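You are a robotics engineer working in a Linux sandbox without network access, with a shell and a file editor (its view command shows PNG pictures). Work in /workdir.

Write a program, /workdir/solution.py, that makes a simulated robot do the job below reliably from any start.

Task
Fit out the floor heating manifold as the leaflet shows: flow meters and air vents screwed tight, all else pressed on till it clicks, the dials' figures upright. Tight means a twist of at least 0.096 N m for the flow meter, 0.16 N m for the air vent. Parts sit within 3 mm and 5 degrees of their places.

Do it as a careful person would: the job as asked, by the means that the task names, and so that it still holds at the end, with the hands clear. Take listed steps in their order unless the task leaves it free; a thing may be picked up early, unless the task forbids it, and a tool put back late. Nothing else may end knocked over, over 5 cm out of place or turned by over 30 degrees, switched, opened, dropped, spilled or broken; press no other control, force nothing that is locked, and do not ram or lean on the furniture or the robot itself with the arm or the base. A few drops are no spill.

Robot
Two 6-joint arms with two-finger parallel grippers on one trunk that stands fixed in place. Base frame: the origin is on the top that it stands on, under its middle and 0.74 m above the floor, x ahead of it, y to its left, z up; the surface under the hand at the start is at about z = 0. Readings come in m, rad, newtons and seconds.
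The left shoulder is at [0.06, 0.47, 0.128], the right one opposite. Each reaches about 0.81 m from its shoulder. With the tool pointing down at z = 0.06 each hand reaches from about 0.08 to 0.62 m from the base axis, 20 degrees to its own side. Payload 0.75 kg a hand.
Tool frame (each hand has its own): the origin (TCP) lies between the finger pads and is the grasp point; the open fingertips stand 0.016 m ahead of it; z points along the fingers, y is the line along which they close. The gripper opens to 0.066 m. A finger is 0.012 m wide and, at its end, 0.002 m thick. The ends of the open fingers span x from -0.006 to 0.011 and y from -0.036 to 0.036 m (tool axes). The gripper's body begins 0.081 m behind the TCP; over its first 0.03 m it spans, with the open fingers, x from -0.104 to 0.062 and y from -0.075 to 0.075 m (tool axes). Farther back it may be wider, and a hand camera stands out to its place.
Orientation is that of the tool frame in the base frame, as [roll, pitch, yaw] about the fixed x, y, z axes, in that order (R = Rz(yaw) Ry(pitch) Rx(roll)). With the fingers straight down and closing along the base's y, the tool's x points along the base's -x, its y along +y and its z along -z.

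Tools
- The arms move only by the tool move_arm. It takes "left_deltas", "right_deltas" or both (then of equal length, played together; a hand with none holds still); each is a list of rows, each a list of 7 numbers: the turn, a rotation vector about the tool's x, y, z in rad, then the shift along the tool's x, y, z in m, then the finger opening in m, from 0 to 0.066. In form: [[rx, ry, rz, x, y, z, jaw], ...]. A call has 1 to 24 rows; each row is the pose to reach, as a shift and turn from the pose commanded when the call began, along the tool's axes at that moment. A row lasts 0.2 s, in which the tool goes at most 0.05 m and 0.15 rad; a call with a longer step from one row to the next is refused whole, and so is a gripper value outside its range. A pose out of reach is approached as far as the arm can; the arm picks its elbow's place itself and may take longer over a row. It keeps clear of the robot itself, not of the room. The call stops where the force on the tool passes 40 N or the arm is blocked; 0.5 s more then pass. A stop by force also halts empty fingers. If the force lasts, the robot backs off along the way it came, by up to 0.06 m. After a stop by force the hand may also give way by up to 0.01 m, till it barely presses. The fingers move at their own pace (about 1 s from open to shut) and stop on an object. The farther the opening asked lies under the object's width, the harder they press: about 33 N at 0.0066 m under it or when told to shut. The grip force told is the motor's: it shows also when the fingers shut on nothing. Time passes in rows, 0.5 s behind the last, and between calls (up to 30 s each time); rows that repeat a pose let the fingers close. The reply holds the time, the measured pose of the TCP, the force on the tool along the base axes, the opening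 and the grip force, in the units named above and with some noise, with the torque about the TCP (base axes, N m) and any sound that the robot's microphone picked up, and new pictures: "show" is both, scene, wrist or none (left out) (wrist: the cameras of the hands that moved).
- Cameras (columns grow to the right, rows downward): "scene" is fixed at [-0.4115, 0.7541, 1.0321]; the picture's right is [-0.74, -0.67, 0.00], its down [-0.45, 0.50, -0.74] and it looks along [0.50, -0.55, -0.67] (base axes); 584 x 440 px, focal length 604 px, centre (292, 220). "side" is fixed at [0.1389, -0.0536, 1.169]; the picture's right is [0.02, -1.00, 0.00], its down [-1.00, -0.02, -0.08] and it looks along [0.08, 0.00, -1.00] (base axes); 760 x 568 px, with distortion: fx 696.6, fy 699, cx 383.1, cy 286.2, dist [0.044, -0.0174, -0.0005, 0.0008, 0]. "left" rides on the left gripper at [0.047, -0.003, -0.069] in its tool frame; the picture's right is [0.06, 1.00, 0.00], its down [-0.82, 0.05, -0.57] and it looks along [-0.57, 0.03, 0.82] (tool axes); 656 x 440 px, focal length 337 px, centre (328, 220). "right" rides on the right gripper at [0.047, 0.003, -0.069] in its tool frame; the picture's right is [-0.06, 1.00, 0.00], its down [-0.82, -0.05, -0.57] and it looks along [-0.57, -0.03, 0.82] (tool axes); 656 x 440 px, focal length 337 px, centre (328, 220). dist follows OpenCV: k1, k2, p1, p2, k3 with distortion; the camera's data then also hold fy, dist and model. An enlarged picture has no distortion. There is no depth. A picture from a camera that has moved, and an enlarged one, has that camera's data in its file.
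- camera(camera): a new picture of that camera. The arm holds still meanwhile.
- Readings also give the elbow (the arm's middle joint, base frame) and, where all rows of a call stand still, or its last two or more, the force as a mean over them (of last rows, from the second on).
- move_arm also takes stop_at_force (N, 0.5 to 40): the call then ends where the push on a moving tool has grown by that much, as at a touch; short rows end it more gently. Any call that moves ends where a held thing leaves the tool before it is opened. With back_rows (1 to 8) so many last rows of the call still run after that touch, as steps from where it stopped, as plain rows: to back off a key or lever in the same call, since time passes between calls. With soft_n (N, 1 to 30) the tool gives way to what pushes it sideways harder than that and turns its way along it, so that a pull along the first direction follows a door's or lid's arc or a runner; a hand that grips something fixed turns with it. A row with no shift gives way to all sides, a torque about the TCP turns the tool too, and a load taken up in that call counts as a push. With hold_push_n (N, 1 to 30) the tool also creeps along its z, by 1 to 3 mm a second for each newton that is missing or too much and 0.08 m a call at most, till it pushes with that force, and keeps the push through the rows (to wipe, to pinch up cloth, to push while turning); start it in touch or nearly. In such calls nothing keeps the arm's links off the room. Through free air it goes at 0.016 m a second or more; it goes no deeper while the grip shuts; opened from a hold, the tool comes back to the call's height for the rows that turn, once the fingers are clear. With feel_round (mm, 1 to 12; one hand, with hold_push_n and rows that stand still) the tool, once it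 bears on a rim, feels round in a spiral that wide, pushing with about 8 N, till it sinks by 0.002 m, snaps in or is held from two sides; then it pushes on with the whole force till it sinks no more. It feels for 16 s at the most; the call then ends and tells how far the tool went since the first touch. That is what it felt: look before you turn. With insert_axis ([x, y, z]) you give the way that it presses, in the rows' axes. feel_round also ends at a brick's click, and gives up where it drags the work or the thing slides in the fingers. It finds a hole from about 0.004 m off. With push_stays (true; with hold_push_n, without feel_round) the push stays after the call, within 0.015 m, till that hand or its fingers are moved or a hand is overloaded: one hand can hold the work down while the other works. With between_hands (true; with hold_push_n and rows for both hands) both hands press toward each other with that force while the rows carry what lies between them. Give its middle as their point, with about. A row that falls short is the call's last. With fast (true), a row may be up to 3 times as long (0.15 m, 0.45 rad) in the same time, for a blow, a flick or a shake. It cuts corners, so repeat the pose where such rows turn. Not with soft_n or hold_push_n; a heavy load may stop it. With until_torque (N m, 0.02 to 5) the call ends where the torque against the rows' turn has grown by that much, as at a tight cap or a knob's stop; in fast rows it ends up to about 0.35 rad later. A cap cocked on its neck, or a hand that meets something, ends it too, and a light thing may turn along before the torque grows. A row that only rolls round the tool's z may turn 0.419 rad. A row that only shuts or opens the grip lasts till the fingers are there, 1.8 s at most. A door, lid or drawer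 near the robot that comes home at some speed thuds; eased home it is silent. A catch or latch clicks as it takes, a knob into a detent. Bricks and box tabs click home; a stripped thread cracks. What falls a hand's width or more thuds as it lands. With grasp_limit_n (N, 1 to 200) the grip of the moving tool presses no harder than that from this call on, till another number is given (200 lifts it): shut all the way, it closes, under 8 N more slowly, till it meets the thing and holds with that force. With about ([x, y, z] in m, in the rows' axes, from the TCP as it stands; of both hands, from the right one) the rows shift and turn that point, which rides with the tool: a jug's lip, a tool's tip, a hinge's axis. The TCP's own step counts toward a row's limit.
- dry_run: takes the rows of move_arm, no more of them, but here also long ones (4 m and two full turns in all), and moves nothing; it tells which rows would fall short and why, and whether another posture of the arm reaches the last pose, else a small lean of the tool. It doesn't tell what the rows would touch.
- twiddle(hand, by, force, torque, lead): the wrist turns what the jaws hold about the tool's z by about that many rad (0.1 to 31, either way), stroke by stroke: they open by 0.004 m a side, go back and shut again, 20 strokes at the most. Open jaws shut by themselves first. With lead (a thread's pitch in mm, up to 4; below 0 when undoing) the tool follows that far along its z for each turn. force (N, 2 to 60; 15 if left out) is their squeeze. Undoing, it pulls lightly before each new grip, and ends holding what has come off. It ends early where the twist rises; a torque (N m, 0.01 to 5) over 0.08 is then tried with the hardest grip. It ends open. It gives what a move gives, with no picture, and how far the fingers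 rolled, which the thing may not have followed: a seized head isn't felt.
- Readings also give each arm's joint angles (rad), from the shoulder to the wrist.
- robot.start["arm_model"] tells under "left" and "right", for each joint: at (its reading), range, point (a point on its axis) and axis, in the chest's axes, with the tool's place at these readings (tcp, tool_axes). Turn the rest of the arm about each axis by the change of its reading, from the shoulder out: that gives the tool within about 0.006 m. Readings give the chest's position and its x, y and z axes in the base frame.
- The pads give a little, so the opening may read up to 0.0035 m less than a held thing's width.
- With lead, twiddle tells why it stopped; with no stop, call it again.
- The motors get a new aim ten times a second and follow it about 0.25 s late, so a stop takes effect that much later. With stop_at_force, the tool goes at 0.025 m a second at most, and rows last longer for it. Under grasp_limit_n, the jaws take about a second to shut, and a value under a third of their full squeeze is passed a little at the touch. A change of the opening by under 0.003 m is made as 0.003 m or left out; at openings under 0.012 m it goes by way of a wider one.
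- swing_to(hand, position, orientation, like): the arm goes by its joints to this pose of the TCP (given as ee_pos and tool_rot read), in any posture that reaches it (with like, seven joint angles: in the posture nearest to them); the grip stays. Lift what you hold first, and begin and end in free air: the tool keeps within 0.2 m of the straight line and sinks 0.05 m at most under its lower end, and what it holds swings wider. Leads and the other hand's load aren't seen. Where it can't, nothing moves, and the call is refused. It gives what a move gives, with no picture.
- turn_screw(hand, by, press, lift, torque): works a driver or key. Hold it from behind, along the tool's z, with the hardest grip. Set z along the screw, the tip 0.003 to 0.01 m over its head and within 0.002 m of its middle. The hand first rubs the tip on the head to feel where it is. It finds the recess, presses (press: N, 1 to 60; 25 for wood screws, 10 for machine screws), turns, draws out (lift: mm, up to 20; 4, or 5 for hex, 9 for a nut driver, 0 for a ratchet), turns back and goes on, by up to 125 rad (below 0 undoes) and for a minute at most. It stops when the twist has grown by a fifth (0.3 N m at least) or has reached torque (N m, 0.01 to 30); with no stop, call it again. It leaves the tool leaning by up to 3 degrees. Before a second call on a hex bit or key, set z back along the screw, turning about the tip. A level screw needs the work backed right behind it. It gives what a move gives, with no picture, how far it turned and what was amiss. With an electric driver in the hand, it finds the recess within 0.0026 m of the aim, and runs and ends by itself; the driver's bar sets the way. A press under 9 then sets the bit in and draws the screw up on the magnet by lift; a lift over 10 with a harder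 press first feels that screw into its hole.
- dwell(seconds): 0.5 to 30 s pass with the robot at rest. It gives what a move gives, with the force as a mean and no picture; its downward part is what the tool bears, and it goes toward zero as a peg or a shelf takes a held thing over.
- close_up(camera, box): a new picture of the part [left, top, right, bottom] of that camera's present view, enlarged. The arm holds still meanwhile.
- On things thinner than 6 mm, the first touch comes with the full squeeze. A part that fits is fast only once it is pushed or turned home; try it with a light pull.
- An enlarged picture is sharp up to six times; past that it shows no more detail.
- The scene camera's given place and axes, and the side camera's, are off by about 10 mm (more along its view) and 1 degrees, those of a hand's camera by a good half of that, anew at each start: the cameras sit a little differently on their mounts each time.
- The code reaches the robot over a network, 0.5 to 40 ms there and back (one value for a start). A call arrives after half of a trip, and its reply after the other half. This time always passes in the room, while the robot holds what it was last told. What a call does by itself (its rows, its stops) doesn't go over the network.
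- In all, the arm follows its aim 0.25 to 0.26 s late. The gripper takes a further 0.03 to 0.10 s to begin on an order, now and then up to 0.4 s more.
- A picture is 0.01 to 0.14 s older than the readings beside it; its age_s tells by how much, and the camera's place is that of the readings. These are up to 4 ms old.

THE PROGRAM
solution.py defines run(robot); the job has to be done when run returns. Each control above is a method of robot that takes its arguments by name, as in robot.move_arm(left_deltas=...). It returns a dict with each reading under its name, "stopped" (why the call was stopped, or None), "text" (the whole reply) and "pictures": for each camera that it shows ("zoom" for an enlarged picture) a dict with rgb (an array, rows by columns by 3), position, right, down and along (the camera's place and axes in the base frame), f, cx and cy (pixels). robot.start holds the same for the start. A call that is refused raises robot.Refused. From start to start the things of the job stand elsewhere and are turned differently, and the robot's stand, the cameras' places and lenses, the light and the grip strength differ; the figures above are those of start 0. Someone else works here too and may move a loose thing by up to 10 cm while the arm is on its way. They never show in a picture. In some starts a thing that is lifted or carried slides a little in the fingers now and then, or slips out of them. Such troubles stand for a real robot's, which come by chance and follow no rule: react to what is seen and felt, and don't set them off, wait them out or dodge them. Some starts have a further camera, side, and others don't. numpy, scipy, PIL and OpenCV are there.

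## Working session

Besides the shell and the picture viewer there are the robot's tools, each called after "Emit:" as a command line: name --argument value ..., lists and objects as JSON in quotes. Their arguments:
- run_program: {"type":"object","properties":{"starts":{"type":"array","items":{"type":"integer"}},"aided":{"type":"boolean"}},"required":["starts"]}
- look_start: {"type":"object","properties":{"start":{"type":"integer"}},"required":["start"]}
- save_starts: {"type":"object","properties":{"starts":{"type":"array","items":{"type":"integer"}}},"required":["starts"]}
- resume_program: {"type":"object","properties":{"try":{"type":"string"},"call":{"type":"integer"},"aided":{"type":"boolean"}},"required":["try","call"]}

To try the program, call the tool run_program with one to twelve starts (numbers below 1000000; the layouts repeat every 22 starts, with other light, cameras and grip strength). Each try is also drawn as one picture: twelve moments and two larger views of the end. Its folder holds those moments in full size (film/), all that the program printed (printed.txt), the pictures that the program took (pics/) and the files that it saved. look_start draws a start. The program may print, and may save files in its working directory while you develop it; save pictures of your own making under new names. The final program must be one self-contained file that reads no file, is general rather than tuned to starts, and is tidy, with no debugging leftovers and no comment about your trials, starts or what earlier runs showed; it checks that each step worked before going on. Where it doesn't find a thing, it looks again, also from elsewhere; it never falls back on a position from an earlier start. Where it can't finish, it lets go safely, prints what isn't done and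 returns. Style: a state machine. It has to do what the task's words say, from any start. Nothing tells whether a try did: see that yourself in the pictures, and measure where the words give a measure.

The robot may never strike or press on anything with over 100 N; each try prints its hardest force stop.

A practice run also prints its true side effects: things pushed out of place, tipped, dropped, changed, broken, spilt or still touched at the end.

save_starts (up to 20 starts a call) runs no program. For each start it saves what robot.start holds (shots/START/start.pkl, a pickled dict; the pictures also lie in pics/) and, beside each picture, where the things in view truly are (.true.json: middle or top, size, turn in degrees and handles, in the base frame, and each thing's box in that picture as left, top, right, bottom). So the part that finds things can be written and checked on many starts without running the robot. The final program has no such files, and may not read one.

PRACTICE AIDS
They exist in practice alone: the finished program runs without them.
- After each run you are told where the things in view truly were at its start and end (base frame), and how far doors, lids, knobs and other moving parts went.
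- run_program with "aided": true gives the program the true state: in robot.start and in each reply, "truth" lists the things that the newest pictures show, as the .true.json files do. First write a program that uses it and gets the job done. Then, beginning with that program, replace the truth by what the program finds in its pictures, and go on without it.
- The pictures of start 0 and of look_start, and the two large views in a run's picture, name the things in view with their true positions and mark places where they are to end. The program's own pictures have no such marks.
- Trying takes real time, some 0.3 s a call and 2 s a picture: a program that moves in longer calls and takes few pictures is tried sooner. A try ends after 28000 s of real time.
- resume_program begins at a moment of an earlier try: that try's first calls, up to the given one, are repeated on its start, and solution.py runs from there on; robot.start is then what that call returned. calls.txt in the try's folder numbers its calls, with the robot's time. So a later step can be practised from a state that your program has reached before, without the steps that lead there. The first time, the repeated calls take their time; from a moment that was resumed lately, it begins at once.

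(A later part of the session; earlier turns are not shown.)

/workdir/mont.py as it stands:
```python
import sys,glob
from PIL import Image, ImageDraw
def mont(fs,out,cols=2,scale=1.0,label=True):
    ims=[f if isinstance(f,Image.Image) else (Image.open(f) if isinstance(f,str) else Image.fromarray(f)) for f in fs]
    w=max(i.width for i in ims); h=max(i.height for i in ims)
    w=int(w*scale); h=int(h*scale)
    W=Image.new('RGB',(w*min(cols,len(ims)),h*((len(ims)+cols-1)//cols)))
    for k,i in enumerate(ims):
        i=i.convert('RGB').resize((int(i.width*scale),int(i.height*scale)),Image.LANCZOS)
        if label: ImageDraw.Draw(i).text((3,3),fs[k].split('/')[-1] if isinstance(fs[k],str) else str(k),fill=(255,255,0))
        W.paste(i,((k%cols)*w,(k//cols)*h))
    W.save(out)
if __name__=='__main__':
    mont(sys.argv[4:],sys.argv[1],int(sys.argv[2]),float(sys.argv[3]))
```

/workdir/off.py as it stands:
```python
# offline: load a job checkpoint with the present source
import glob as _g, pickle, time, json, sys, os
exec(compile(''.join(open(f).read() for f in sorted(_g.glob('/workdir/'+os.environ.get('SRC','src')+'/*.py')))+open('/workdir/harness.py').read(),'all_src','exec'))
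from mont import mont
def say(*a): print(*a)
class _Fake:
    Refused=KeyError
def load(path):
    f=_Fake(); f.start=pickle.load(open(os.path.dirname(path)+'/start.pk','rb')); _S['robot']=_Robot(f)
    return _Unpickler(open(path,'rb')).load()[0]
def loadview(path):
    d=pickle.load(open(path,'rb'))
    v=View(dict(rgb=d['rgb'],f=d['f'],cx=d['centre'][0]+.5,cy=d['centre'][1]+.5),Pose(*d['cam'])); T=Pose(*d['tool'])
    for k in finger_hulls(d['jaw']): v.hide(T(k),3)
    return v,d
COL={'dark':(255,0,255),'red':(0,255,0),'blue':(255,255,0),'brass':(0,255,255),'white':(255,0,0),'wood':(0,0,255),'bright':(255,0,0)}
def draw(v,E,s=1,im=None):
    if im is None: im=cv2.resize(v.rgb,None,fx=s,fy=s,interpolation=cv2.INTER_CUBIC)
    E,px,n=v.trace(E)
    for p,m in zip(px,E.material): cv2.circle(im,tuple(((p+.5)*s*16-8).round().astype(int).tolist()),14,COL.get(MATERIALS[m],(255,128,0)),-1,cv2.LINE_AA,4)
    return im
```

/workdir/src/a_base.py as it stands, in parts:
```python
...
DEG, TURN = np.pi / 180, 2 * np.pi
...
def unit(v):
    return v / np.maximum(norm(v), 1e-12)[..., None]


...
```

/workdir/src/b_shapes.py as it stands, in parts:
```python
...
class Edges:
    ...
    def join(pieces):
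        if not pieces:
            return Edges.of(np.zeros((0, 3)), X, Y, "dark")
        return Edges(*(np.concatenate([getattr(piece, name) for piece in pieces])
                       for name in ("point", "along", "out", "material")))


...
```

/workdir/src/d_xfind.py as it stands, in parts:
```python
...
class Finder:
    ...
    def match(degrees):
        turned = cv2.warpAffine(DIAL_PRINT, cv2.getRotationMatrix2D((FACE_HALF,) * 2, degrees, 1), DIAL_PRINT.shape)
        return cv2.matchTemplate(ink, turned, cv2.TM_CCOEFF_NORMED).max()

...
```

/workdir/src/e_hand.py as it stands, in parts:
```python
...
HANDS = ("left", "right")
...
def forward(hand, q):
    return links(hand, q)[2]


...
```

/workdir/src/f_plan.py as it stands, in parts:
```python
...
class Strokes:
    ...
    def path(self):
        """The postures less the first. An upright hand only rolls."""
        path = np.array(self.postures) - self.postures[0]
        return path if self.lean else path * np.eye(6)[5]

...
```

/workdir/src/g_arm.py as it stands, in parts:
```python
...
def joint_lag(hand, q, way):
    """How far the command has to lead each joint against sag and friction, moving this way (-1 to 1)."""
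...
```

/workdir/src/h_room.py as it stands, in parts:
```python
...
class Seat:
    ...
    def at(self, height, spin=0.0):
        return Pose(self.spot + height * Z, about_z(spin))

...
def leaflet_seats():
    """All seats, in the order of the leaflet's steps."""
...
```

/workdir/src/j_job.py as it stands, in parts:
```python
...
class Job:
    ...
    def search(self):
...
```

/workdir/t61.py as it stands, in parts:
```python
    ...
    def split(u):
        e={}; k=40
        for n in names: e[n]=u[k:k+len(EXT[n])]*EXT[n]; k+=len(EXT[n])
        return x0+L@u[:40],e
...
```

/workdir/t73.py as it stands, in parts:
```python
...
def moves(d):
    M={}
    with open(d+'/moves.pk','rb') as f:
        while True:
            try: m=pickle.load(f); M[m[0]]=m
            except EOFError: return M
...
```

```bash
cd /workdir && cat > t_mv.py <<'E'
import sys
from off import *
f=open('runs/%s/moves.pk'%sys.argv[1],'rb'); a,b=int(sys.argv[2]),int(sys.argv[3])
while True:
    try: n,st,hand,aims,q,F,T,jaw,clock=pickle.load(f)
    except EOFError: break
    if a<=n<=b:
        print(n,st,hand[0],len(aims),'q',np.round(q/DEG),'aim-q mrad',(aims[-1]-q)*1e3,'F',F,'t',clock)
E
python3 t_mv.py 043_start1022 936 944; python3 t_mv.py 043_start1022 979 986; python3 -c "
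from off import *
q=np.array([0,0,0,0,0,0.])
" ; python3 t_mv.py 043_start1017 58 86;  sed -n 1,140p src/e_hand.py
```

```text
937 GRASP r 4 q [78. 45. 58.  7. 91. 34.] aim-q mrad [ 13.4 -51.1  30.1   2.5 -14.8   3.6] F [ 1.1  9.4 -0.6] t 1236.5
938 GRASP r 1 q [78. 45. 58.  7. 91. 34.] aim-q mrad [ 13.4 -50.3  28.8   2.5 -14.4   3.6] F [ 1.9  9.2 -0.4] t 1237.2
940 GRASP r 2 q [78. 45. 59.  7. 91. 34.] aim-q mrad [ 13.1 -50.8  32.6   4.7 -15.5  11.8] F [1.6 9.3 0. ] t 1238.4
941 GRASP r 5 q [78. 44. 61.  7. 90. 34.] aim-q mrad [ 15.9 -49.9  27.5   2.4 -12.7  14.5] F [ 1.5  8.2 -0.9] t 1239.9
942 GRASP r 8 q [78. 44. 58.  7. 91. 35.] aim-q mrad [ 14.5 -48.5  18.7  -3.2 -13.7   9.1] F [ 0.2 -1.3 -3.1] t 1242.1
943 GRASP r 15 q [78. 45. 60.  7. 90. 34.] aim-q mrad [  7.2 -21.4  26.    2.2 -12.3   1.8] F [-0.3 -2.8 -0.1] t 1245.6
944 GRASP r 6 q [78. 45. 61.  7. 89. 34.] aim-q mrad [ 10.9 -49.6  38.9   8.2 -22.5   0.3] F [ 1.5  7.3 -0.6] t 1247.3
980 GRASP r 3 q [  78.   44.   60.    7.   91. -146.] aim-q mrad [  8.8 -46.7  22.    2.  -11.7   7.6] F [ 2.   9.4 -0.4] t 1292.3
981 GRASP r 1 q [  78.   44.   60.    7.   91. -146.] aim-q mrad [  8.8 -46.2  20.9   2.  -10.7   7.7] F [ 2.8  8.8 -1.1] t 1293.0
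983 GRASP r 2 q [  78.   44.   60.    7.   90. -145.] aim-q mrad [  8.  -46.7  24.4   7.6 -11.9   6.2] F [2.  9.  0.1] t 1294.2
984 GRASP r 4 q [  78.   44.   62.    7.   90. -145.] aim-q mrad [ 12.5 -49.1  25.5   5.9 -12.2   8.2] F [ 1.4  8.9 -0.6] t 1295.5
985 GRASP r 2 q [  78.   43.   62.    7.   90. -145.] aim-q mrad [ 11.8 -51.3  25.3   0.8 -14.3   4.6] F [ 1.4  6.  -2. ] t 1296.5
986 GRASP r 5 q [  78.   43.   62.    7.   88. -145.] aim-q mrad [ 11.1 -23.1  34.3   6.7 -18.   -3.7] F [-0.7  2.3  1.8] t 1298.0
59 INSERT l 2 q [-41.  50.  49. -74.  66.  92.] aim-q mrad [ -7.4 -25.5   7.2 -12.6  -7.2  16.3] F [ 0.2 -1.4  0.5] t 87.8
60 INSERT l 3 q [-42.  50.  50. -74.  66.  93.] aim-q mrad [ -8.9 -25.7  -7.1  -4.7  -2.5   3.6] F [ 5.5 -3.5 -0.6] t 88.9
61 INSERT l 5 q [-42.  50.  49. -74.  66.  92.] aim-q mrad [-10.5 -24.8 -10.2  -2.4  -2.5   6.6] F [-3.4  2.1 -1.9] t 90.5
62 INSERT l 4 q [-42.  50.  49. -74.  66.  92.] aim-q mrad [-11.2 -25.1   7.4  -0.6  -8.2  11.3] F [ 2.  -1.3  1.1] t 91.8
63 INSERT l 1 q [-42.  50.  49. -74.  66.  92.] aim-q mrad [-11.1 -25.2   7.3  -0.6  -8.2  11.3] F [ 2.1 -2.1 -0.1] t 92.5
65 INSERT l 2 q [-41.  52.  45. -73.  67.  91.] aim-q mrad [ -6.6 -13.9  -3.8  -4.6  -4.7   9.6] F [-6.5  4.4  0.6] t 94.0
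66 INSERT l 8 q [-41.  52.  46. -73.  67.  91.] aim-q mrad [-10.6 -41.7   1.3  -7.3  -9.3  11.3] F [ 8.2 -7.2 -1.5] t 96.1
67 INSERT l 3 q [-42.  52.  46. -73.  66.  92.] aim-q mrad [-11.2 -42.6   0.4 -12.8 -10.6   7.2] F [ 3.9 -2.2 -1. ] t 97.2
68 INSERT l 2 q [-42.  52.  46. -73.  66.  91.] aim-q mrad [-10.9 -41.7   0.2 -10.   -6.6   1.6] F [ 6.2 -4.7 -1.5] t 98.2
69 INSERT l 9 q [-41.  52.  47. -75.  66.  92.] aim-q mrad [ -9.9 -11.7   5.   11.2  -5.8   6.3] F [ 2.4 -2.3  6. ] t 100.5
70 INSERT l 3 q [-41.  52.  44. -74.  67.  90.] aim-q mrad [ -4.6 -43.3  19.5 -13.6  -9.8  25.4] F [-0.3 -0.1 -0.9] t 101.6
71 INSERT l 3 q [-41.  50.  49. -74.  66.  93.] aim-q mrad [ -9.2 -43.1   2.8  -0.2  -9.4   7. ] F [ 6.5 -5.5 -2.1] t 102.7
72 INSERT l 3 q [-42.  50.  49. -74.  66.  93.] aim-q mrad [ -9.8 -42.3   1.6  -6.4  -8.4  10.5] F [ 7.1 -5.8 -1. ] t 103.8
73 INSERT l 2 q [-42.  50.  49. -74.  66.  93.] aim-q mrad [ -9.1 -41.   -0.  -16.2  -7.9  15.2] F [ 3.5 -3.4 -3.1] t 104.8
74 INSERT l 9 q [-42.  51.  49. -75.  66.  93.] aim-q mrad [-4.  -8.5 11.5 -7.1 -7.6 24.8] F [-2.5  2.   3.3] t 107.1
75 INSERT l 3 q [-41.  51.  48. -74.  66.  92.] aim-q mrad [ -7.3 -36.1  -1.2  -6.3  -6.8   8.9] F [ 1.6 -0.6 -1.7] t 108.2
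76 INSERT l 2 q [-41.  50.  49. -74.  66.  93.] aim-q mrad [-11.3 -42.6   4.   -6.7 -11.7  14.5] F [ 5.2 -3.5 -2.5] t 109.1
77 INSERT l 4 q [-42.  50.  49. -74.  66.  93.] aim-q mrad [-10.3 -43.8   7.8 -11.5  -7.1  14.1] F [ 8.1 -6.2 -1.1] t 110.4
78 INSERT l 3 q [-42.  50.  50. -74.  66.  93.] aim-q mrad [-10.5 -42.8   9.7  -9.9  -7.   17.9] F [ 1.7 -2.  -2.8] t 111.5
79 INSERT l 3 q [-42.  50.  50. -74.  66.  93.] aim-q mrad [-10.3 -42.5  11.5  -4.3 -16.3  14.4] F [-0.4  0.1 -1.8] t 112.7
80 INSERT l 8 q [-41.  50.  50. -75.  66.  94.] aim-q mrad [-4.  -6.9  1.7  6.9 -7.4  9.7] F [ 3.2 -1.7  5.5] t 114.8
81 INSERT l 3 q [-41.  50.  48. -75.  67.  92.] aim-q mrad [ -7.7 -37.6   6.6 -13.2 -10.9  14.9] F [-0.8  1.6 -1.2] t 115.9
82 INSERT l 2 q [-41.  50.  49. -74.  66.  93.] aim-q mrad [-10.2 -28.3  -3.2  -3.7  -9.2   8.1] F [ 5.4 -4.8 -0.7] t 116.8
83 INSERT l 7 q [-42.  50.  49. -74.  65.  92.] aim-q mrad [ -8.2 -38.4 -10.6  -9.1  -5.8  14.2] F [ 2.4 -1.4 -2.6] t 118.7
84 INSERT l 5 q [-42.  50.  49. -74.  66.  93.] aim-q mrad [ -4.  -37.4  -1.9  -6.    0.1   6.3] F [ 5.6 -6.4 -2.1] t 120.3
85 INSERT l 3 q [-42.  50.  49. -74.  66.  92.] aim-q mrad [ -9.6 -37.1   1.6  -7.4  -7.1  11. ] F [-1.2  1.7 -1.7] t 121.4
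86 INSERT l 8 q [-41.  51.  49. -74.  66.  93.] aim-q mrad [-10.6  -3.8   4.8  -8.9  -8.7  20.8] F [-1.1  2.   4.3] t 123.5


# ---------------------------------------------------------------- arm and hand

HANDS = ("left", "right")
SIDE = {"left": 1, "right": -1}
UPPER_ARM, FOREARM, HAND_LENGTH = np.array([0.05955, 0, 0.3]), 0.3, 0.1998
JOINT_RANGE = np.array([[-3.05, 3.05], [-1.81, 1.22], [0.04, 3.10], [-3.05, 3.05], [0.2, 2.19], [-3.05, 3.05]]).T


def shoulder(hand):
    return np.array([0.06, 0.47 * SIDE[hand], 0.128])


def links(hand, q):
    """Upper arm, forearm and tool at these six joint angles, as poses of shoulder, elbow and TCP."""
    upper = Pose(shoulder(hand), about_z(q[0]) @ about_y(q[1]))
    fore = upper @ Pose(UPPER_ARM, about_y(q[2]))
    wrist = fore @ Pose(FOREARM * Z, about_z(q[3]) @ about_y(q[4]) @ about_z(q[5]))
    return upper, fore, wrist.shifted(HAND_LENGTH * wrist.axis)


def forward(hand, q):
    return links(hand, q)[2]


def inverse(hand, pose):
    """The joint angles for a pose of the TCP, elbow up, or None where the arm is too short."""
    x, y, z = pose.p - HAND_LENGTH * pose.axis - shoulder(hand)
    upper, offset = math.hypot(*UPPER_ARM), math.atan2(UPPER_ARM[0], UPPER_ARM[2])
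    cosine = (x * x + y * y + z * z - upper ** 2 - FOREARM ** 2) / (2 * upper * FOREARM)
    if abs(cosine) > 1:
        return None
    bend, waist = math.acos(cosine), math.atan2(y, x)
    lean = math.atan2(math.hypot(x, y), z) - math.atan2(FOREARM * math.sin(bend), upper + FOREARM * cosine)
    M = (about_z(waist) @ about_y(lean + bend)).T @ pose.R
    return np.array([waist, lean - offset, bend + offset, math.atan2(M[1, 2], M[0, 2]),
                     math.acos(min(1, max(-1, M[2, 2]))), math.atan2(M[2, 1], -M[2, 0])])


def jacobian(function, values, step=1e-5):
    """How the pose that a function gives turns and shifts with each of its values."""
    here = function(values)
    columns = []
    for nudge in step * np.eye(len(values)):
        there = function(values + nudge)
        spin = there.R @ here.R.T
        columns.append(np.r_[spin[2, 1], spin[0, 2], spin[1, 0], there.p - here.p] / step)
    return np.array(columns).T


# Cross sections of a finger in mm, in tool axes: z, x from and to, y from and to beyond the half opening.
FINGER = np.array([[16, -0.5, 9.5, -0.6, 2], [0, -6, 13, 0.8, 7.5], [-30, -15.7, 18.9, 3.5, 20.3],
                   [-44, -22, 28, 5, 29], [-66, -26, 33, 5.5, 29]]) * MM


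def finger_hulls(jaw):
    """The corners of the fingers' outer and inner halves, in tool axes."""
    return [np.array([[x, side * (y + jaw / 2), z] for z, *rest in sections for x in rest[:2] for y in rest[2:]])
            for sections in (FINGER[:3], FINGER[2:]) for side in (-1, 1)]


def finger_edges(jaw):
    """The outlines of the fingers as the hand's own camera sees them, in tool axes."""
    pieces = []
    for side in (-1, 1):
        inner, outer, tip, back, front = (np.array([x * MM, side * (y * MM + jaw / 2), z * MM]) for x, y, z in (
            (-0.5, -0.6, 14.6), (9.5, -0.6, 14.6), (9.5, 0.1, 14.6), (-15.7, 3.5, -31.4), (18.9, 20.3, -31.4)))
        for start, end, inward, count in ((tip, front, -side * Y - X, 24), (inner, outer, side * Y - Z, 8),
                                          (inner, back, side * Y + X, 24)):
            share = (np.arange(count)[:, None] + 0.7) / (count + 0.4)
            pieces.append(Edges.of(start + share * (end - start), unit(end - start), inward, "bright"))
    return Edges.join(pieces)


def picture_pose(picture):
    axes = np.array([picture["right"], picture["down"], picture["along"]]).T
    return Pose(picture["position"], Rotation.from_matrix(axes).as_matrix())


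def read_pose(reply, hand):
    return Pose(reply[f"{hand}_ee_pos"], Rotation.from_euler("xyz", reply[f"{hand}_tool_rot"]).as_matrix())


def joint_signs(hand):
    return np.array([-SIDE[hand], 1, 1, -SIDE[hand], 1, -SIDE[hand]])


def read_joints(reply, hand):
    """The six joint readings, refined by the finer reading of the tool's pose."""
    q = np.delete(reply[f"{hand}_joint angles"], 2) * joint_signs(hand)
    weights = np.r_[1, 1, 1, 3, 3, 3]
    slopes = weights[:, None] * jacobian(lambda angles: forward(hand, angles), q)
    miss = weights * forward(hand, q).twist_to(read_pose(reply, hand))
    return q + np.linalg.solve(slopes.T @ slopes + 0.5 * np.eye(6), slopes.T @ miss)


class Calibration:
    """A Kalman filter on where the hands and their cameras truly are, in the manifold's frame.

    Its state is the manifold's place (x, y, z, turn) and, for each hand, the offsets of
    the joints, the error of the camera's mount and a small error that holds near one posture only.
    """
    NEARBY = np.r_[[0.12 * DEG] * 3, [0.5 * MM] * 3]
    FLOOR = np.diag(np.r_[[0.05 * DEG] * 3, [0.15 * MM] * 3] ** 2)

    def __init__(self, start):
        per_hand = np.r_[np.array([1.2, 1, 1.2, 3, 3, 3, 0.5, 0.5, 0.3]) * DEG, [5 * MM] * 3, self.NEARBY]
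        self.covariance = np.diag(np.r_[0.05, 0.08, 1 * MM, 2 * DEG, per_hand, per_hand] ** 2)
        self.state = np.r_[0.33, -0.05, np.zeros(38)]
        self.slot = {hand: [slice(4 + 18 * i + k, 10 + 18 * i + k) for k in (0, 6, 12)] for i, hand in enumerate(HANDS)}
        self.drawn = {hand: read_pose(start, hand).inv @ picture_pose(start["pictures"][hand]) for hand in HANDS}
        self.posture = {hand: np.zeros(6) for hand in HANDS}

    def bench(self, state=None):
        state = self.state if state is None else state
        return Pose(state[:3], about_z(state[3]))

    def offsets(self, hand):
        return self.state[self.slot[hand][0]]

    def nearness(self, hand, q):
        return math.exp(-((q - self.posture[hand]) ** 2).sum() / 0.5)

    def tool(self, hand, q, state=None):
        """Where the TCP is when the joints read q."""
        state = self.state if state is None else state
        offsets, _, nearby = (state[part] for part in self.slot[hand])
        pose = self.bench(state).inv @ forward(hand, q + offsets)
        return pose.twisted(nearby * self.nearness(hand, q), pose.p)

    def mount(self, hand, state=None):
        state = self.state if state is None else state
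        return self.drawn[hand].twisted(state[self.slot[hand][1]], self.drawn[hand].p)

    def camera(self, hand, q, state=None):
        return self.tool(hand, q, state) @ self.mount(hand, state)

    def joints(self, hand, pose):
        """What the joints read when the TCP is at this pose, or None where the arm is too short."""
```

```bash
cd /workdir && cat > t_lag.py <<'E'
import sys
from off import *
from PIL import Image, ImageDraw
def moves(run):
    f=open('runs/%s/moves.pk'%run,'rb'); out=[]
    while True:
        try: out.append(pickle.load(f))
        except EOFError: return out
def resid(run):
    R=[]; last={}
    for n,st,hand,aims,q,F,T,jaw,clock in moves(run):
        if hand in last and st in('APPROACH','SEARCH','CARRY','LOCATE','GRASP','CHECK','SET_DOWN'):
            pq,pa=last[hand]; way=np.array([pa,*aims]); d=np.diff(way,axis=0); s=np.zeros(6)
            for j in range(6):
                acc=0
                for x in d[::-1,j]:
                    if x*acc<0 and abs(x)>1e-4: break
                    acc+=x
                s[j]=np.sign(acc) if abs(acc)>0.06 else np.nan
            R.append((n,hand,q,s,aims[-1]-q))
        last[hand]=(q,aims[-1])
    return R
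if __name__=='__main__':
  for run in sys.argv[1:]:
    R=resid(run)
    for hand in HANDS:
        print(run,hand)
        for j in range(6):
            A=np.array([(n,s[j],lag[j],joint_lag(hand,q,0)[j],joint_lag(hand,q,1)[j]-joint_lag(hand,q,0)[j]) for n,h,q,s,lag in R if h==hand and s[j]==s[j]])
            res=(A[:,2]-A[:,3]-A[:,1]*A[:,4])*1e3
            M=np.c_[np.ones(len(A)),A[:,3]*1e3,A[:,1]*A[:,4]*1e3]; c=np.linalg.lstsq(M,A[:,2]*1e3,rcond=None)[0]
            print('  j%d n%3d res mean %5.1f sd %4.1f max %5.1f | fit off %5.1f sag x%.2f fric x%.2f sd %.1f'%(j,len(A),res.mean(),res.std(),np.abs(res).max(),*c,(A[:,2]*1e3-M@c).std()))
E
python3 t_lag.py 043_start1022 043_start1017 043_start1012 043_start1023; python3 -c "
from off import *
q=np.array([78,45,60,7,90,34])*DEG
for w in(-1,0,1): print(joint_lag('right',q,w)*1e3)
q=np.array([-42,50,49,-74,66,92])*DEG
for w in(-1,0,1): print(joint_lag('left',q,w)*1e3)
"
```

```text
043_start1022 left
  j0 n 23 res mean   0.2 sd  3.4 max  11.7 | fit off   0.0 sag x0.00 fric x0.30 sd 3.2
  j1 n 40 res mean  -2.7 sd 20.3 max 124.0 | fit off  11.3 sag x1.79 fric x0.78 sd 19.6
  j2 n 36 res mean  10.8 sd 77.8 max 467.4 | fit off -80.5 sag x-9.73 fric x2.89 sd 76.2
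  j3 n 31 res mean -13.5 sd 69.7 max 394.0 | fit off -24.7 sag x-11.23 fric x6.98 sd 65.7
  j4 n 52 res mean  -7.7 sd 69.6 max 502.6 | fit off  -7.4 sag x-3.34 fric x2.81 sd 68.8
  j5 n 32 res mean -43.9 sd 245.3 max 1409.3 | fit off  -6.8 sag x1372.23 fric x-2.11 sd 224.0
043_start1022 right
  j0 n 60 res mean   0.5 sd  6.0 max  21.3 | fit off   0.4 sag x0.00 fric x0.15 sd 5.8
  j1 n 96 res mean  -4.4 sd 19.5 max 183.1 | fit off  -2.8 sag x1.06 fric x0.75 sd 19.2
  j2 n104 res mean   2.3 sd 21.7 max 167.4 | fit off  72.1 sag x9.27 fric x0.93 sd 21.2
  j3 n 44 res mean  -3.7 sd 22.7 max 149.6 | fit off  -2.7 sag x-0.05 fric x1.60 sd 22.6
  j4 n125 res mean   2.3 sd 14.5 max 140.8 | fit off   1.8 sag x-0.26 fric x1.09 sd 14.5
  j5 n 63 res mean   1.5 sd  6.3 max  19.4 | fit off   1.6 sag x-18.01 fric x0.92 sd 6.0
043_start1017 left
  j0 n 42 res mean  -4.1 sd  8.2 max  35.6 | fit off  -4.2 sag x0.00 fric x0.76 sd 8.2
  j1 n 64 res mean   0.4 sd 14.7 max  93.5 | fit off   4.5 sag x1.21 fric x0.95 sd 14.6
  j2 n 64 res mean   3.2 sd 16.6 max  49.7 | fit off -52.0 sag x-5.67 fric x0.72 sd 15.5
  j3 n 44 res mean   0.3 sd  5.9 max  17.8 | fit off  -0.1 sag x0.33 fric x1.19 sd 5.7
  j4 n 75 res mean  -4.2 sd 12.4 max  77.0 | fit off  -4.6 sag x2.49 fric x0.83 sd 12.1
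  j5 n 43 res mean  -3.8 sd 12.5 max  63.2 | fit off  -3.8 sag x-10.32 fric x0.82 sd 12.4
043_start1017 right
  j0 n 33 res mean  -7.6 sd 47.7 max 275.7 | fit off  -6.7 sag x0.00 fric x4.29 sd 47.3
  j1 n 65 res mean   9.6 sd 50.0 max 406.4 | fit off   5.9 sag x0.86 fric x1.42 sd 49.7
  j2 n 59 res mean -10.6 sd 48.6 max 368.8 | fit off  55.5 sag x9.33 fric x1.83 sd 47.7
  j3 n 25 res mean -16.7 sd 84.0 max 427.7 | fit off -23.1 sag x10.60 fric x1.89 sd 76.9
  j4 n 79 res mean   1.1 sd  7.0 max  21.8 | fit off   0.8 sag x0.33 fric x0.69 sd 6.9
  j5 n 39 res mean -75.1 sd 483.3 max 3054.1 | fit off -77.1 sag x-776.69 fric x25.30 sd 468.7
043_start1012 left
  j0 n 35 res mean   0.5 sd  4.4 max  16.0 | fit off   0.5 sag x0.00 fric x1.25 sd 4.4
  j1 n 61 res mean  -0.8 sd  4.6 max  14.4 | fit off   3.6 sag x1.32 fric x1.06 sd 4.4
  j2 n 49 res mean   2.3 sd  7.4 max  20.4 | fit off -18.0 sag x-1.47 fric x0.93 sd 7.2
  j3 n 32 res mean   1.4 sd  3.9 max   9.8 | fit off   1.1 sag x0.64 fric x0.83 sd 3.6
  j4 n 68 res mean  -1.1 sd  4.2 max  14.1 | fit off  -1.3 sag x1.30 fric x0.67 sd 3.9
  j5 n 44 res mean  -1.8 sd  4.5 max  14.6 | fit off  -1.7 sag x8.08 fric x1.21 sd 4.4
043_start1012 right
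  j0 n 46 res mean   5.6 sd 32.2 max 217.7 | fit off   6.2 sag x0.00 fric x2.94 sd 32.1
  j1 n 71 res mean   9.1 sd 66.7 max 566.0 | fit off  23.6 sag x2.21 fric x1.57 sd 66.3
  j2 n 61 res mean  -9.1 sd 54.0 max 423.9 | fit off  73.9 sag x11.25 fric x1.83 sd 52.9
  j3 n 24 res mean  -0.2 sd  3.7 max  13.0 | fit off   0.6 sag x-0.05 fric x0.89 sd 3.0
  j4 n 87 res mean   2.0 sd  4.6 max  15.3 | fit off   1.4 sag x0.59 fric x0.69 sd 4.4
  j5 n 40 res mean   2.8 sd  7.6 max  32.9 | fit off   2.7 sag x-80.09 fric x0.30 sd 7.2
043_start1023 left
  j0 n 28 res mean   1.9 sd  4.4 max   9.9 | fit off   1.9 sag x0.00 fric x0.52 sd 4.3
  j1 n 50 res mean  -1.3 sd  3.3 max  11.4 | fit off   2.2 sag x1.22 fric x1.00 sd 3.1
  j2 n 34 res mean   0.4 sd  4.6 max  12.9 | fit off   1.9 sag x1.18 fric x0.97 sd 4.6
  j3 n 35 res mean  -1.1 sd  7.6 max  26.1 | fit off  -1.0 sag x1.60 fric x0.15 sd 7.1
  j4 n 50 res mean   0.3 sd  3.8 max  11.0 | fit off   0.0 sag x0.51 fric x1.04 sd 3.7
  j5 n 39 res mean   1.3 sd  8.0 max  29.7 | fit off   1.8 sag x0.75 fric x0.27 sd 7.4
043_start1023 right
  j0 n 34 res mean   0.2 sd  3.6 max   9.1 | fit off  -0.2 sag x0.00 fric x0.22 sd 3.3
  j1 n 63 res mean   1.6 sd  4.6 max  12.9 | fit off   1.9 sag x1.03 fric x1.07 sd 4.6
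  j2 n 67 res mean   0.1 sd  7.7 max  30.5 | fit off   7.1 sag x1.72 fric x0.72 sd 7.4
  j3 n 20 res mean  -1.1 sd  3.1 max   8.2 | fit off  -1.7 sag x1.17 fric x0.58 sd 2.8
  j4 n 88 res mean  -2.3 sd 17.3 max 157.8 | fit off  -1.7 sag x2.12 fric x1.12 sd 17.2
  j5 n 39 res mean   0.9 sd  4.7 max  12.2 | fit off   1.1 sag x13.13 fric x0.70 sd 4.5
[ -1.8 -38.1 -16.8  -3.2  -3.7  -3.9]
[  0.  -21.8  -8.2   0.4   0.8   0.1]
[ 1.8 -5.6  0.4  3.9  5.2  4.1]
[ -1.8 -40.8 -18.5 -12.5  -4.1  -4. ]
[  0.  -23.4  -9.2  -8.1   0.2  -0. ]
[ 1.8 -6.1  0.1 -3.7  4.5  4. ]
```

```bash
cd /workdir && cat > t_lag2.py <<'E'
from t_lag import *
run,hand,a,b=sys.argv[1],sys.argv[2],int(sys.argv[3]),int(sys.argv[4])
for n,h,q,s,lag in resid(run):
    if h==hand and a<=n<=b and np.isfinite(s[[1,2]]).any():
        r=(lag-joint_lag(h,q,np.nan_to_num(s)))*1e3; r[np.isnan(s)]=np.nan
        T=forward(h,q); print(n,np.round(q/DEG).astype(int),' '.join('%4.0f'%x if x==x else '   .' for x in r),np.round(T.p*1e3).astype(int))
E
python3 t_lag2.py 043_start1022 right 0 1330; sed -n '934,946p' runs/043_start1022/calls.txt | tr '\n' ';'
```

```text
7 [ 36   2  93  17  79 -75]   -0    4  -10   -4    8    4 [ 344 -195  207]
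10 [31  7 82  1 94 43]   -1   -2    6    2   -3   -3 [ 387 -271  221]
13 [  0 -18  92   0 106   0]    0    6   -4    .    1   -1 [ 314 -470  313]
106 [  0 -17  91   0 106   0]   -3   -5    8    .   -4   -3 [ 317 -470  314]
193 [  68   40   65   13   93 -137]   -4    0    1   -1    .   -5 [189 -20  60]
196 [  69   40   71   13   88 -138]    .    .  -12    .    8    . [182 -24  33]
201 [  70   40   73   13   85 -137]    .    .   -4    .    .    . [176 -26  18]
203 [  70   37   71   14   90 -137]    .    3    .    .    1    . [175 -27  53]
207 [ 17  42  65  58 114  65]    1   -8   15   -3   -1   -8 [ 421 -199  155]
226 [  70   35   76   25   78 -107]   -4   -3    3    .    2   -6 [145   6  53]
233 [  67   35   74   25   81 -108]    .    .    2    .   -1    . [171   3  64]
238 [  48   14   68  -19   94 -102]   -1   -2   11   -0   -4   -3 [ 405 -186  259]
241 [ 26  19  63  16 100 -88]    2   -5   11    4   -6   -3 [ 435 -226  246]
244 [ 33   1  87   6  76 -26]    2   -5   10   -1   -6   -1 [ 401 -225  248]
247 [  0 -18  92   0 106   0]    4    5   -6    2    3    8 [ 315 -471  312]
402 [ 33  47  56  30  59 -63]    .    1  -10   -3    3    7 [528 -58  53]
405 [ 35  51  53  30  58 -63]    .   -3   -0    .    .    . [529 -42  30]
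414 [ 36  52  47  28  62 -60]    .   -3    .    .   -7    . [529 -30  51]
417 [ 76  15 112  37  28 -41]   -8    9  -16   -7    6   15 [122   2  60]
424 [ 74  11 118  42  27 -48]    .    2  -11  -19    3   19 [127 -24  58]
427 [80 41 60  6 91 -7]   -5    7  -14   -2    7    3 [126  22  61]
430 [80 42 65  6 85 -7]    .    .  -13    .    9    . [123  17  33]
437 [80 42 68  6 82 -7]    .    .  -16    .    9    . [120  14  18]
439 [81 39 66  6 87 -7]    .   10    .    .    1    . [119  11  54]
442 [  14   40   78   69  111 -119]   -2   -7    7    4   -1    2 [ 415 -198  154]
515 [18 20 95 -2 65 40]   -1   -2   -6    .   11    7 [ 472 -345   62]
524 [18 20 97 -2 63 39]    .    1    .    .    6    . [ 470 -344   52]
527 [ 47  35  45  -1 100  98]   -2    3   -7    .   -1   14 [415 -95 193]
556 [ 42  22  64  11  83 133]   -3    3   -9   -1    4    5 [ 413 -107  211]
559 [ 56  19  70 -17  80  59]   -2    .  -18    0    .    3 [380 -94 209]
562 [ 45  13  79   3  71 -15]   -2    4   -9   -0    5    6 [ 398 -124  206]
565 [48 35 48 -3 97  0]    .    5  -13    4    6   -1 [414 -91 175]
568 [48 34 55 -2 91  0]    .    .  -10    .    6    . [414 -91 149]
575 [48 35 58 -3 88 -1]    .    .  -17    .    8    . [415 -93 128]
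577 [48 38 52 -2 94 -1]    .    . -167    .  141    . [417 -93 126]
582 [ 44  36  55   6  91 -11]  -10 -183    . -150   44    . [417 -97 127]
587 [43 26 61 -3 94 -4]    .    3   -1    .    2   -2 [ 418 -145  192]
612 [82 25 88  1 60 -8]   -6   -4    3    .    3    . [127   4  56]
619 [81 24 89  0 61 -8]    .    1    .    .    2    . [132  -1  66]
624 [ 51  22  65 -19  91 -97]    8    .  -13   -2    3    2 [ 406 -139  209]
627 [ 32  22  64  16  92 -85]    1    .   -3   -1    4   -0 [ 432 -175  211]
630 [ 39   6  88   5  69 -20]   -2   -1    2    2   -1   -0 [ 399 -174  207]
633 [83 30 79 -3 72 25]   -6    3   -2    3   -2   -7 [130   9  65]
642 [82 30 80 -2 70 24]    .    1    .    .   -2    . [132   9  54]
645 [39 19 71 -3 92 -9]   -0   12  -16    .    6   -0 [ 415 -196  194]
671 [72 30 78 -2 71 35]    .    3  -14    .   13    . [217  -7  62]
680 [72 31 78 -3 71 35]    .   -2    4    .   -5    . [219  -6  53]
683 [ 48  36  43  -4 101 -80]    7   -4    6    .    .    3 [418 -93 194]
714 [34 44 54 -2 82 -3]    .    4  -10    .    9    . [ 517 -167   64]
726 [34 45 55 -2 80 -3]    .   -4    8    .   -1    . [ 518 -166   51]
729 [43 27 58 -2 96 -5]    .    2   -9    .   10    . [ 418 -142  191]
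751 [ 68   5 119 -13  43  37]   -7   -8   -1    8   10  -13 [ 228 -129   63]
754 [ 67   9 120 -13  38  37]    .   -5    .    .    6    . [ 234 -123   37]
761 [ 67   7 118 -12  42  35]    .    1    .    .    1    . [ 237 -121   55]
764 [ 48  35  46   5  88 -29]    4   -0   -9   -0   12    2 [418 -45 192]
792 [ 88  51  46 -33  75 -78]   -3   -3    9    1   -3    4 [186 124  68]
801 [ 86  54  42 -32  75 -81]    .    .   18    .   -9    . [209 132  63]
804 [  12   34   72   45  112 -122]   -3   -1   -7    .    9   -2 [ 420 -260  157]
873 [  41   16   57  -13   94 -139]   -1   -4    2    2   -5   -0 [ 447 -198  298]
876 [ 25   6  70  13  96 120]   -1    0   -2   -4    .   -0 [ 409 -254  296]
879 [ 87  27  44   7  95 151]   -8   -7   16    1    .   -6 [ 60  52 276]
882 [  0 -17  91   0 106   0]   -4   -6    7    2    0   -7 [ 318 -469  313]
934 [77 46 52  7 97 34]   11  -19   38    .  -19    . [149  25  64]
937 [78 45 58  7 91 34]    .    .   30    .  -11    . [143  20  38]
952 [78 45 58  7 92 34]    .    .   42    .  -20    . [142  21  38]
967 [78 45 58  7 91 34]    .    .   24    .   -7    . [143  20  38]
977 [  77   45   53    7   97 -145]    .    .   35    .    .    3 [145  24  65]
980 [  78   44   60    7   91 -146]    .    .   22    .   -9    . [138  17  39]
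994 [  78   45   59    7   91 -146]    .    .   40    .  -19    . [142  18  39]
1009 [  78   44   60    7   91 -146]    .    .   26    .  -11    . [140  17  38]
1016 [  78   43   58    7   93 -145]    .    .   34    .  -14    . [140  18  57]
1019 [ 68  24 101 -55 108 -40]   11  -12   27    2   -1    8 [ 319 -238  153]
1100 [ 75 -21 144  -2  57  -2]   21  -11   11    .    6   19 [ 117 -278   66]
1103 [ 76 -16 147  -2  49  -2]    .  -14    .    .    9    . [ 115 -277   36]
1108 [ 76 -13 149  -2  44  -2]    .  -11    .    .   10    . [ 115 -276   20]
1110 [ 74 -19 145  -2  53  -3]    .  -10   11    .    4    . [ 121 -275   55]
1113 [59 32 61 -2 88  2]   13  -14   23    .   -7    5 [326 -38 137]
1294 [82 31 78 -3 71 24]   12    .   20    .   -9    8 [140  15  57]
1301 [81 31 75 -3 73 24]    .   -7   17    .   -6    . [151  19  70]
1306 [60 28 56 -2 95 32]   13  -12   23    .   -2    3 [315 -49 197]
1312 [  59   33   47   -2   99 -149]    .  -21   35    .    .    3 [330 -37 196]
1315 [ 17  -7 131  -2  56  -1]    .  -24   25    .   -1    . [ 321 -400   65]
1318 [ 16  -4 134  -2  49  -1]    .  -20    .    .    1    . [ 319 -400   37]
1327 [ 16  -6 133  -2  53  -1]    .  -13   10    .    6    . [ 319 -399   52]
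1330 [56 22 76 -2 82 -1]    7   -7   15    .    .    . [324 -88 137]
934 1232.1 s move_arm;935 1232.9 s move_arm;936 1232.9 s camera;937 1236.5 s move_arm;938 1237.2 s move_arm;939 1237.3 s camera;940 1238.4 s move_arm;941 1239.9 s move_arm;942 1242.1 s move_arm;943 1245.6 s move_arm;944 1247.3 s move_arm;945 1248.1 s move_arm;946 1249.7 s move_arm;
```

```bash
cd /workdir && for d in $(ls -d runs/0[2-4]*_start*/ | sed 's/_start.*//' | uniq); do echo -n "$d:$(ls $d*/dev.txt 2>/dev/null | wc -l) "; done; cat > t_rim.py <<'E'
import sys,re,glob
from off import *
SE={s.name:s for s in leaflet_seats()}
rows=[]
for f in sorted(sum((glob.glob('runs/%s_start*/dev.txt'%r) for r in sys.argv[1:]),[])):
    L=open(f).read().split('\n'); stopped=False
    for i,l in enumerate(L):
        if 'commanded pose is now' in l: stopped=True
        m=re.match(r'\d+ #(\d+) INSERT (.*)',l)
        if not m or m[2] not in SE: continue
        seat=SE[m[2]]; sinks=[]; look=None; lean=None; end=None
        for k in L[i+1:]:
            t=k.split()
            if len(t)>2 and t[2].isupper() and t[2].isalpha(): end=t[2]; break
            if ' look ' in k and look is None: look=int(t[1][1:]); free='free' in k
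            if ' held ' in k and lean is None: lean=float(re.search(r'lean (\S+)',k)[1])
            s=re.search(r'sink off \[\s*(\S+)\s+(\S+?)\s*\] rim (\S+) depth (\S+) at \[\s*(\S+)\s+(\S+?)\s*\]',k)
            if s: sinks.append([float(x) for x in s.groups()])
        if not sinks or look is None: continue
        try: d=pickle.load(open(os.path.dirname(f)+'/v%04d.pk'%look,'rb'))
        except Exception: continue
        ray=unit(seat.at(seat.gate).p-d['cam'][0]); h=unit(ray*(1,1,0)); side=np.cross(Z,h); S=np.array(sinks)
        pecks=S[np.hypot(S[:,0],S[:,1])<4.5]
        if not len(pecks): rows.append((f[5:-8],m[1],seat.kind.name,d['hand'][0],lean,ray[2],np.nan,0,np.nan,np.nan,end,free,stopped)); continue
        rows.append((f[5:-8],m[1],seat.kind.name,d['hand'][0],lean,ray[2],pecks[-1,2],len(pecks),pecks[-1,4:]@h[:2],pecks[-1,4:]@side[:2],end,free,stopped))
pickle.dump(rows,open('rim.pk','wb'))
import collections
for kind in sorted({r[2] for r in rows}):
    R=[r for r in rows if r[2]==kind and not r[12]]; print(kind,len(R),'pecks',sorted(collections.Counter(r[7] if r[10] in('RELEASE','PRESS') else -1 for r in R).items()))
for r in rows:
    if r[2] in('air vent','flow meter') and not r[12] and (r[7]!=1 or abs(r[6])>1.5 or r[10]!='RELEASE'): print('%s %s %s %s lean %.0f rayz %.2f rim %.1f n %d along %.1f side %.1f %s free %d'%r[:12])
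E
python3 t_rim.py 030 031 032 033 034 040 041 043
```

```text
runs/020:11 runs/021:4 runs/022:9 runs/023:0 runs/024:0 runs/025:0 runs/026:0 runs/027:0 runs/028:12 runs/029:2 runs/030:2 runs/031:0 runs/032:4 runs/033:1 runs/034:12 runs/035:0 runs/036:0 runs/037:0 runs/038:0 runs/039:0 runs/040:2 runs/041:2 runs/042:0 runs/043:4 adapter ring 48 pecks [(1, 48)]
air vent 31 pecks [(-1, 4), (1, 24), (2, 1), (3, 1), (8, 1)]
blue dial 10 pecks [(1, 10)]
flow meter 41 pecks [(1, 37), (2, 3), (3, 1)]
locking collar 66 pecks [(-1, 10), (1, 53), (2, 2), (4, 1)]
red dial 10 pecks [(1, 9), (3, 1)]
valve actuator 44 pecks [(1, 41), (2, 2), (4, 1)]
034_start10 37 flow meter l lean -60 rayz -0.43 rim -0.8 n 2 along 1.1 side 2.1 RELEASE free 1
034_start3 810 air vent r lean -84 rayz -0.00 rim 0.4 n 3 along 2.0 side -0.1 RELEASE free 0
034_start5 776 air vent r lean -67 rayz -0.26 rim -0.2 n 9 along 1.3 side -0.2 INSERT free 0
034_start5 841 air vent r lean -67 rayz -0.26 rim -0.2 n 9 along 1.2 side 0.5 PLAN free 0
040_start1008 37 flow meter l lean 72 rayz -0.86 rim 0.6 n 2 along 1.2 side 0.3 RELEASE free 0
041_start1003 252 flow meter l lean 60 rayz -0.93 rim 1.4 n 3 along -0.1 side -1.7 RELEASE free 1
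041_start1008 198 flow meter r lean 85 rayz -0.75 rim -1.8 n 2 along 1.6 side 0.4 RELEASE free 1
041_start1008 667 air vent l lean -60 rayz -0.43 rim -1.9 n 1 along 1.5 side -1.1 RELEASE free 1
043_start1012 581 air vent l lean -60 rayz -0.32 rim 0.0 n 2 along 0.6 side -0.4 RELEASE free 0
043_start1023 640 air vent r lean 57 rayz -0.95 rim -2.7 n 9 along -2.9 side 0.2 INSERT free 0
043_start1023 706 air vent r lean 57 rayz -0.95 rim -2.5 n 9 along -4.2 side -0.5 INSERT free 0
043_start1023 768 air vent r lean 57 rayz -0.95 rim -2.8 n 8 along 5.0 side -0.1 RELEASE free 0
```

```bash
cd /workdir && cat src/c_parts.py | head -150; grep -n "def colour_match" -A22 src/d_xfind.py
```

```text
# ---------------------------------------------------------------- the loose parts

DOWN = np.diag([-1.0, 1.0, -1.0])
JAW_OPEN, PLAY = 66 * MM, 8 * MM


@dataclass(eq=False)
class Grip:
    pose: Pose  # of the tool in the part's frame
    width: float

    @property
    def opening(self):
        return min(self.width + PLAY, JAW_OPEN)

    def tool(self, pose, spin):
        return pose @ Pose(R=about_z(spin)) @ self.pose


@dataclass(eq=False)
class Kind:
    name: str
    shape: Lathe
    rests: tuple   # the tilts of its axis at which it can lie on a top, in degrees
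    count: int
    body: tuple    # cylinders that hold it: radius, bottom and top in mm
    grips: list    # the best first
    rough: list    # further grips, only to get it out of a tight place
    two_way: bool = False  # whether it is the same upside down

    @property
    def width(self):
        return self.grips[0].width

    def at_rest(self, middle, tilt, bearing):
        """The part lying on the table at this tilt (degrees), with its middle over this point."""
        part = Part(self, Pose(R=about_z(bearing) @ about_y(tilt * DEG)))
        return Part(self, part.pose.shifted(np.r_[(middle - part.middle)[:2], -part.lowest]))


@dataclass(eq=False)
class Part:
    kind: Kind
    pose: Pose
    doubt: float = 0.0  # how far off the pose may be
    merit: float = 1.0  # how well it fitted the picture
    read: bool = False  # for a dial: whether the pose's x is known to be the top of its figures

    @property
    def middle(self):
        return self.pose(self.kind.shape.middle)

    @property
    def tilt(self):
        return angle_between(self.pose.axis, Z)

    @property
    def lowest(self):
        shape = self.kind.shape
        return self.pose.p[2] + (shape.z * np.cos(self.tilt) - shape.r * np.sin(self.tilt)).min()

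    @property
    def on_seat(self):
        return self.lowest > 0.07

    @property
    def propped(self):
        return np.abs(np.array(self.kind.rests) * DEG - self.tilt).min() > 0.5 * DEG

    @property
    def on_edge(self):
        """Whether it leans on its rim and its tip, as dials and vents can, at a tilt that varies."""
        return self.kind in DIALS and 0.1 < self.tilt < 1.2 or self.kind is VENT and self.tilt > 2

    @property
    def likelihood(self):
        """Parts seldom lie otherwise than in their first way, or elsewhere than on the table."""
        return 0.85 ** (int(abs(self.tilt - self.kind.rests[0] * DEG) > DEG) + int(self.lowest > 5 * MM))

    @property
    def solids(self):
        return placed([post(0, 0, *sizes) for sizes in self.kind.body], self.pose)


def grips(width, *rows, cants=(0,), offsets=(0,)):
    """Each row gives a height on the part's axis (mm), the tool's lean to either side about its
    closing line (degrees), and how far beyond the TCP that point lies between the fingers (mm).
    A cant tilts the closing line itself (degrees), an offset shifts the tool along it (mm)."""
    return [Grip(Pose(height * MM * Z, DOWN @ turn(cant * DEG * X) @ about_y(side * lean * DEG))
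                 @ Pose(np.array([-2, offset, -depth]) * MM), width * MM)
            for cant in cants for offset in offsets for height, lean, depth in rows
            for side in ((-1, 1) if lean % 180 else (1,))]


def rim_grips(width, top):
    """Shallow grips on the upper rim of a flat part."""
    return [grip for cant in (0, 10, -10, 20, -20) for lean in (0, 10, 22, 35, 48)
            for grip in grips(width, (top - 4.5 - width / 2 * math.sin(abs(cant) * DEG), lean, 16), cants=(cant,))]


END_TO_END = grips(62, (31, 0, 11), (31, 0, 13), cants=(90, -90))
FINGERTIPS = grips(0, (5, 0, 16), (6, 15, 16), (7.5, 35, 16), cants=(0, 15, -15))  # to push with, over a point of a top


def dial(colour):
    shape = Lathe((0, 0, "brass"), (3, 0, "brass"), (4, 2.3, "brass"), (4, 19.7, colour), (18.3, 19.7, colour),
                  (20, 21.3, colour), (20, 35, colour), (17.9, 35, "white"), (0, 35, None))
    return Kind(f"{colour} dial", shape, (0, 52, 90, 180), 1, ((4, 0, 20), (20, 20, 35)),
                grips(40, (28, 0, 6), (28, 15, 6), (28, 30, 6), (28, 45, 6), (28, 65, 6), (28, 135, 15), (28, 180, 12)),
                rim_grips(40, 35))


METER = Kind("flow meter",
             Lathe((0, 0, "brass"), (7.1, 0, "brass", "wood"), (7.8, 1, "brass"), (7.8, 10, "dark"), (11.8, 10, "dark"),
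                   (11.8, 22, "dark"), (8, 26, "white"), (8, 60, "white"), (6.5, 62, "white"), (0, 62, None)),
             (95.5, 0), 4, ((8, 0, 9), (12, 9, 24), (8, 24, 62)),
             grips(16, (39, 60, 11), (39, 72, 10.5), (39, 50, 11.5), (39, 85, 9.5), (40, 40, 12), (39, 110, 10.5),
                   (42, 0, 5), (42, 25, 6)),
             grips(16, *itertools.product((36, 52), (90, 70, 110, 50, 130), (12,)), offsets=(0, 2.5, -2.5))
             + END_TO_END)
VENT = Kind("air vent",
            Lathe((0, 0, "brass"), (6.2, 0, "brass", "wood"), (6.9, 1, "brass"), (6.9, 10, "brass"), (11, 10, "brass"),
                  (15, 18, "brass"), (15, 38, "brass"), (15.15, 50, "brass"), (13, 53, "brass"), (4.5, 53, "dark"),
                  (4.5, 62, "dark"), (0, 62, None)),
            (89.5, 0, 132), 2, ((7, 0, 9), (15.3, 11, 53), (4.5, 53, 62)),
            grips(30, (34, 60, 7), (34, 72, 7), (34, 50, 7), (34, 85, 7), (35, 40, 7), (34, 60, 11), (34, 75, 11),
                  (34, 110, 9), (35, 0, 5), (35, 25, 6)),
            grips(14, (1.5, 100, 11), (2, 115, 11), (2, 130, 11)) + END_TO_END
            + grips(9, (61, 80, 12), (60.5, 65, 12), (60, 50, 12), offsets=(0, 2.5, -2.5)))
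COLLAR = Kind("locking collar",
              Lathe((12.7, 0, "red"), (16.2, 0, "red"), (16.2, 16, "red"), (12.7, 16, "red"), (12.7, 0, None)),
              (0, 90), 4, ((16.5, 0, 16),),
              grips(33, (3.2, 0, 16), (4.8, 15, 16), (6.2, 30, 16), (7, 42, 16), (8, 60, 10), (8, 90, 8)),
              rim_grips(33, 16), two_way=True)
RING = Kind("adapter ring",
            Lathe((15.4, 0, "dark"), (17.9, 0, "dark"), (17.9, 12, "dark"), (15.4, 12, "dark"), (15.4, 0, None)),
            (0, 90), 4, ((18, 0, 12),),
            grips(36, (3.2, 0, 16), (5, 15, 16), (6.5, 30, 16), (6, 50, 11), (6, 90, 8)),
            rim_grips(36, 12), two_way=True)
ACTUATOR = Kind("valve actuator",
                Lathe((0, 9, "white"), (18, 9, "white"), (18, 0, "white"), (22.1, 0, "white"), (22.1, 11, "dark"),
                      (22.1, 13, "white"), (22.1, 42, "white"), (17, 48, "white"), (10, 48, "blue"), (10, 50.5, "blue"),
                      (9, 51.5, "blue"), (0, 51.5, None)),
                (0, 90, 180), 4, ((22, 0, 46), (12, 46, 52)),
                grips(44, (30, 0, 6), (30, 15, 6), (30, 30, 6), (30, 45, 6), (28, 62, 4), (26, 135, 6)),
                rim_grips(44, 40) + grips(44, *itertools.product((22,), (90, 70, 110, 160), (11,))))
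DIALS = RED_DIAL, BLUE_DIAL = dial("red"), dial("blue")
KINDS = (METER, VENT, COLLAR, RING, ACTUATOR, RED_DIAL, BLUE_DIAL)
60:    def colour_match(self, part):
61-        """The share of the part that is in sight, and the share of that which has the part's colours."""
62-        points, materials, areas = part.kind.shape.seen_dots(part.pose, self.eye)
63-        pixels = self.view.project(points)
64-        seen = self.view.shows(pixels) & ~self.standing.covers(points, self.eye)
65-        odds = self.view.at(self.odds.transpose(1, 2, 0), pixels)[np.arange(len(points)), materials]
66-        return (areas * seen).sum() / (areas.sum() + 1e-9), (areas * seen * odds).sum() / ((areas * seen).sum() + 1e-9)
67-
68-    def dropped(self, part, level):
69-        """The part slid along the line of sight till it lies on this level."""
70-        ray = part.middle - self.eye
71-        return Part(part.kind, part.pose.shifted(ray * (level - part.lowest) / ray[2]))
72-
73-    def refine(self, part, least_in_sight=0.35):
74-        """The part moved onto its edges, or None where it is not seen."""
75-        tips = part.propped or part.on_edge
76-        tipping = unit(np.cross(Z, part.pose.axis)) * tips
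77-        spread = np.c_[np.diag([0.02, 0.02, 0.12, 4 * MM, 4 * MM, 1.5 * MM]), np.r_[0.1 * tipping, 0, 0, 0]]
78-        fit = self.view.fit(self.edges_of(part.kind), part.pose, part.middle, spread, (6, 6, 3) if tips else (6, 3))
79-        found = Part(part.kind, fit.pose)
80-        in_sight, match = self.colour_match(found)
81-        if in_sight < least_in_sight or match < 0.5 or fit.share < 0.45 or match + fit.share < 1.2:
82-            return None
```

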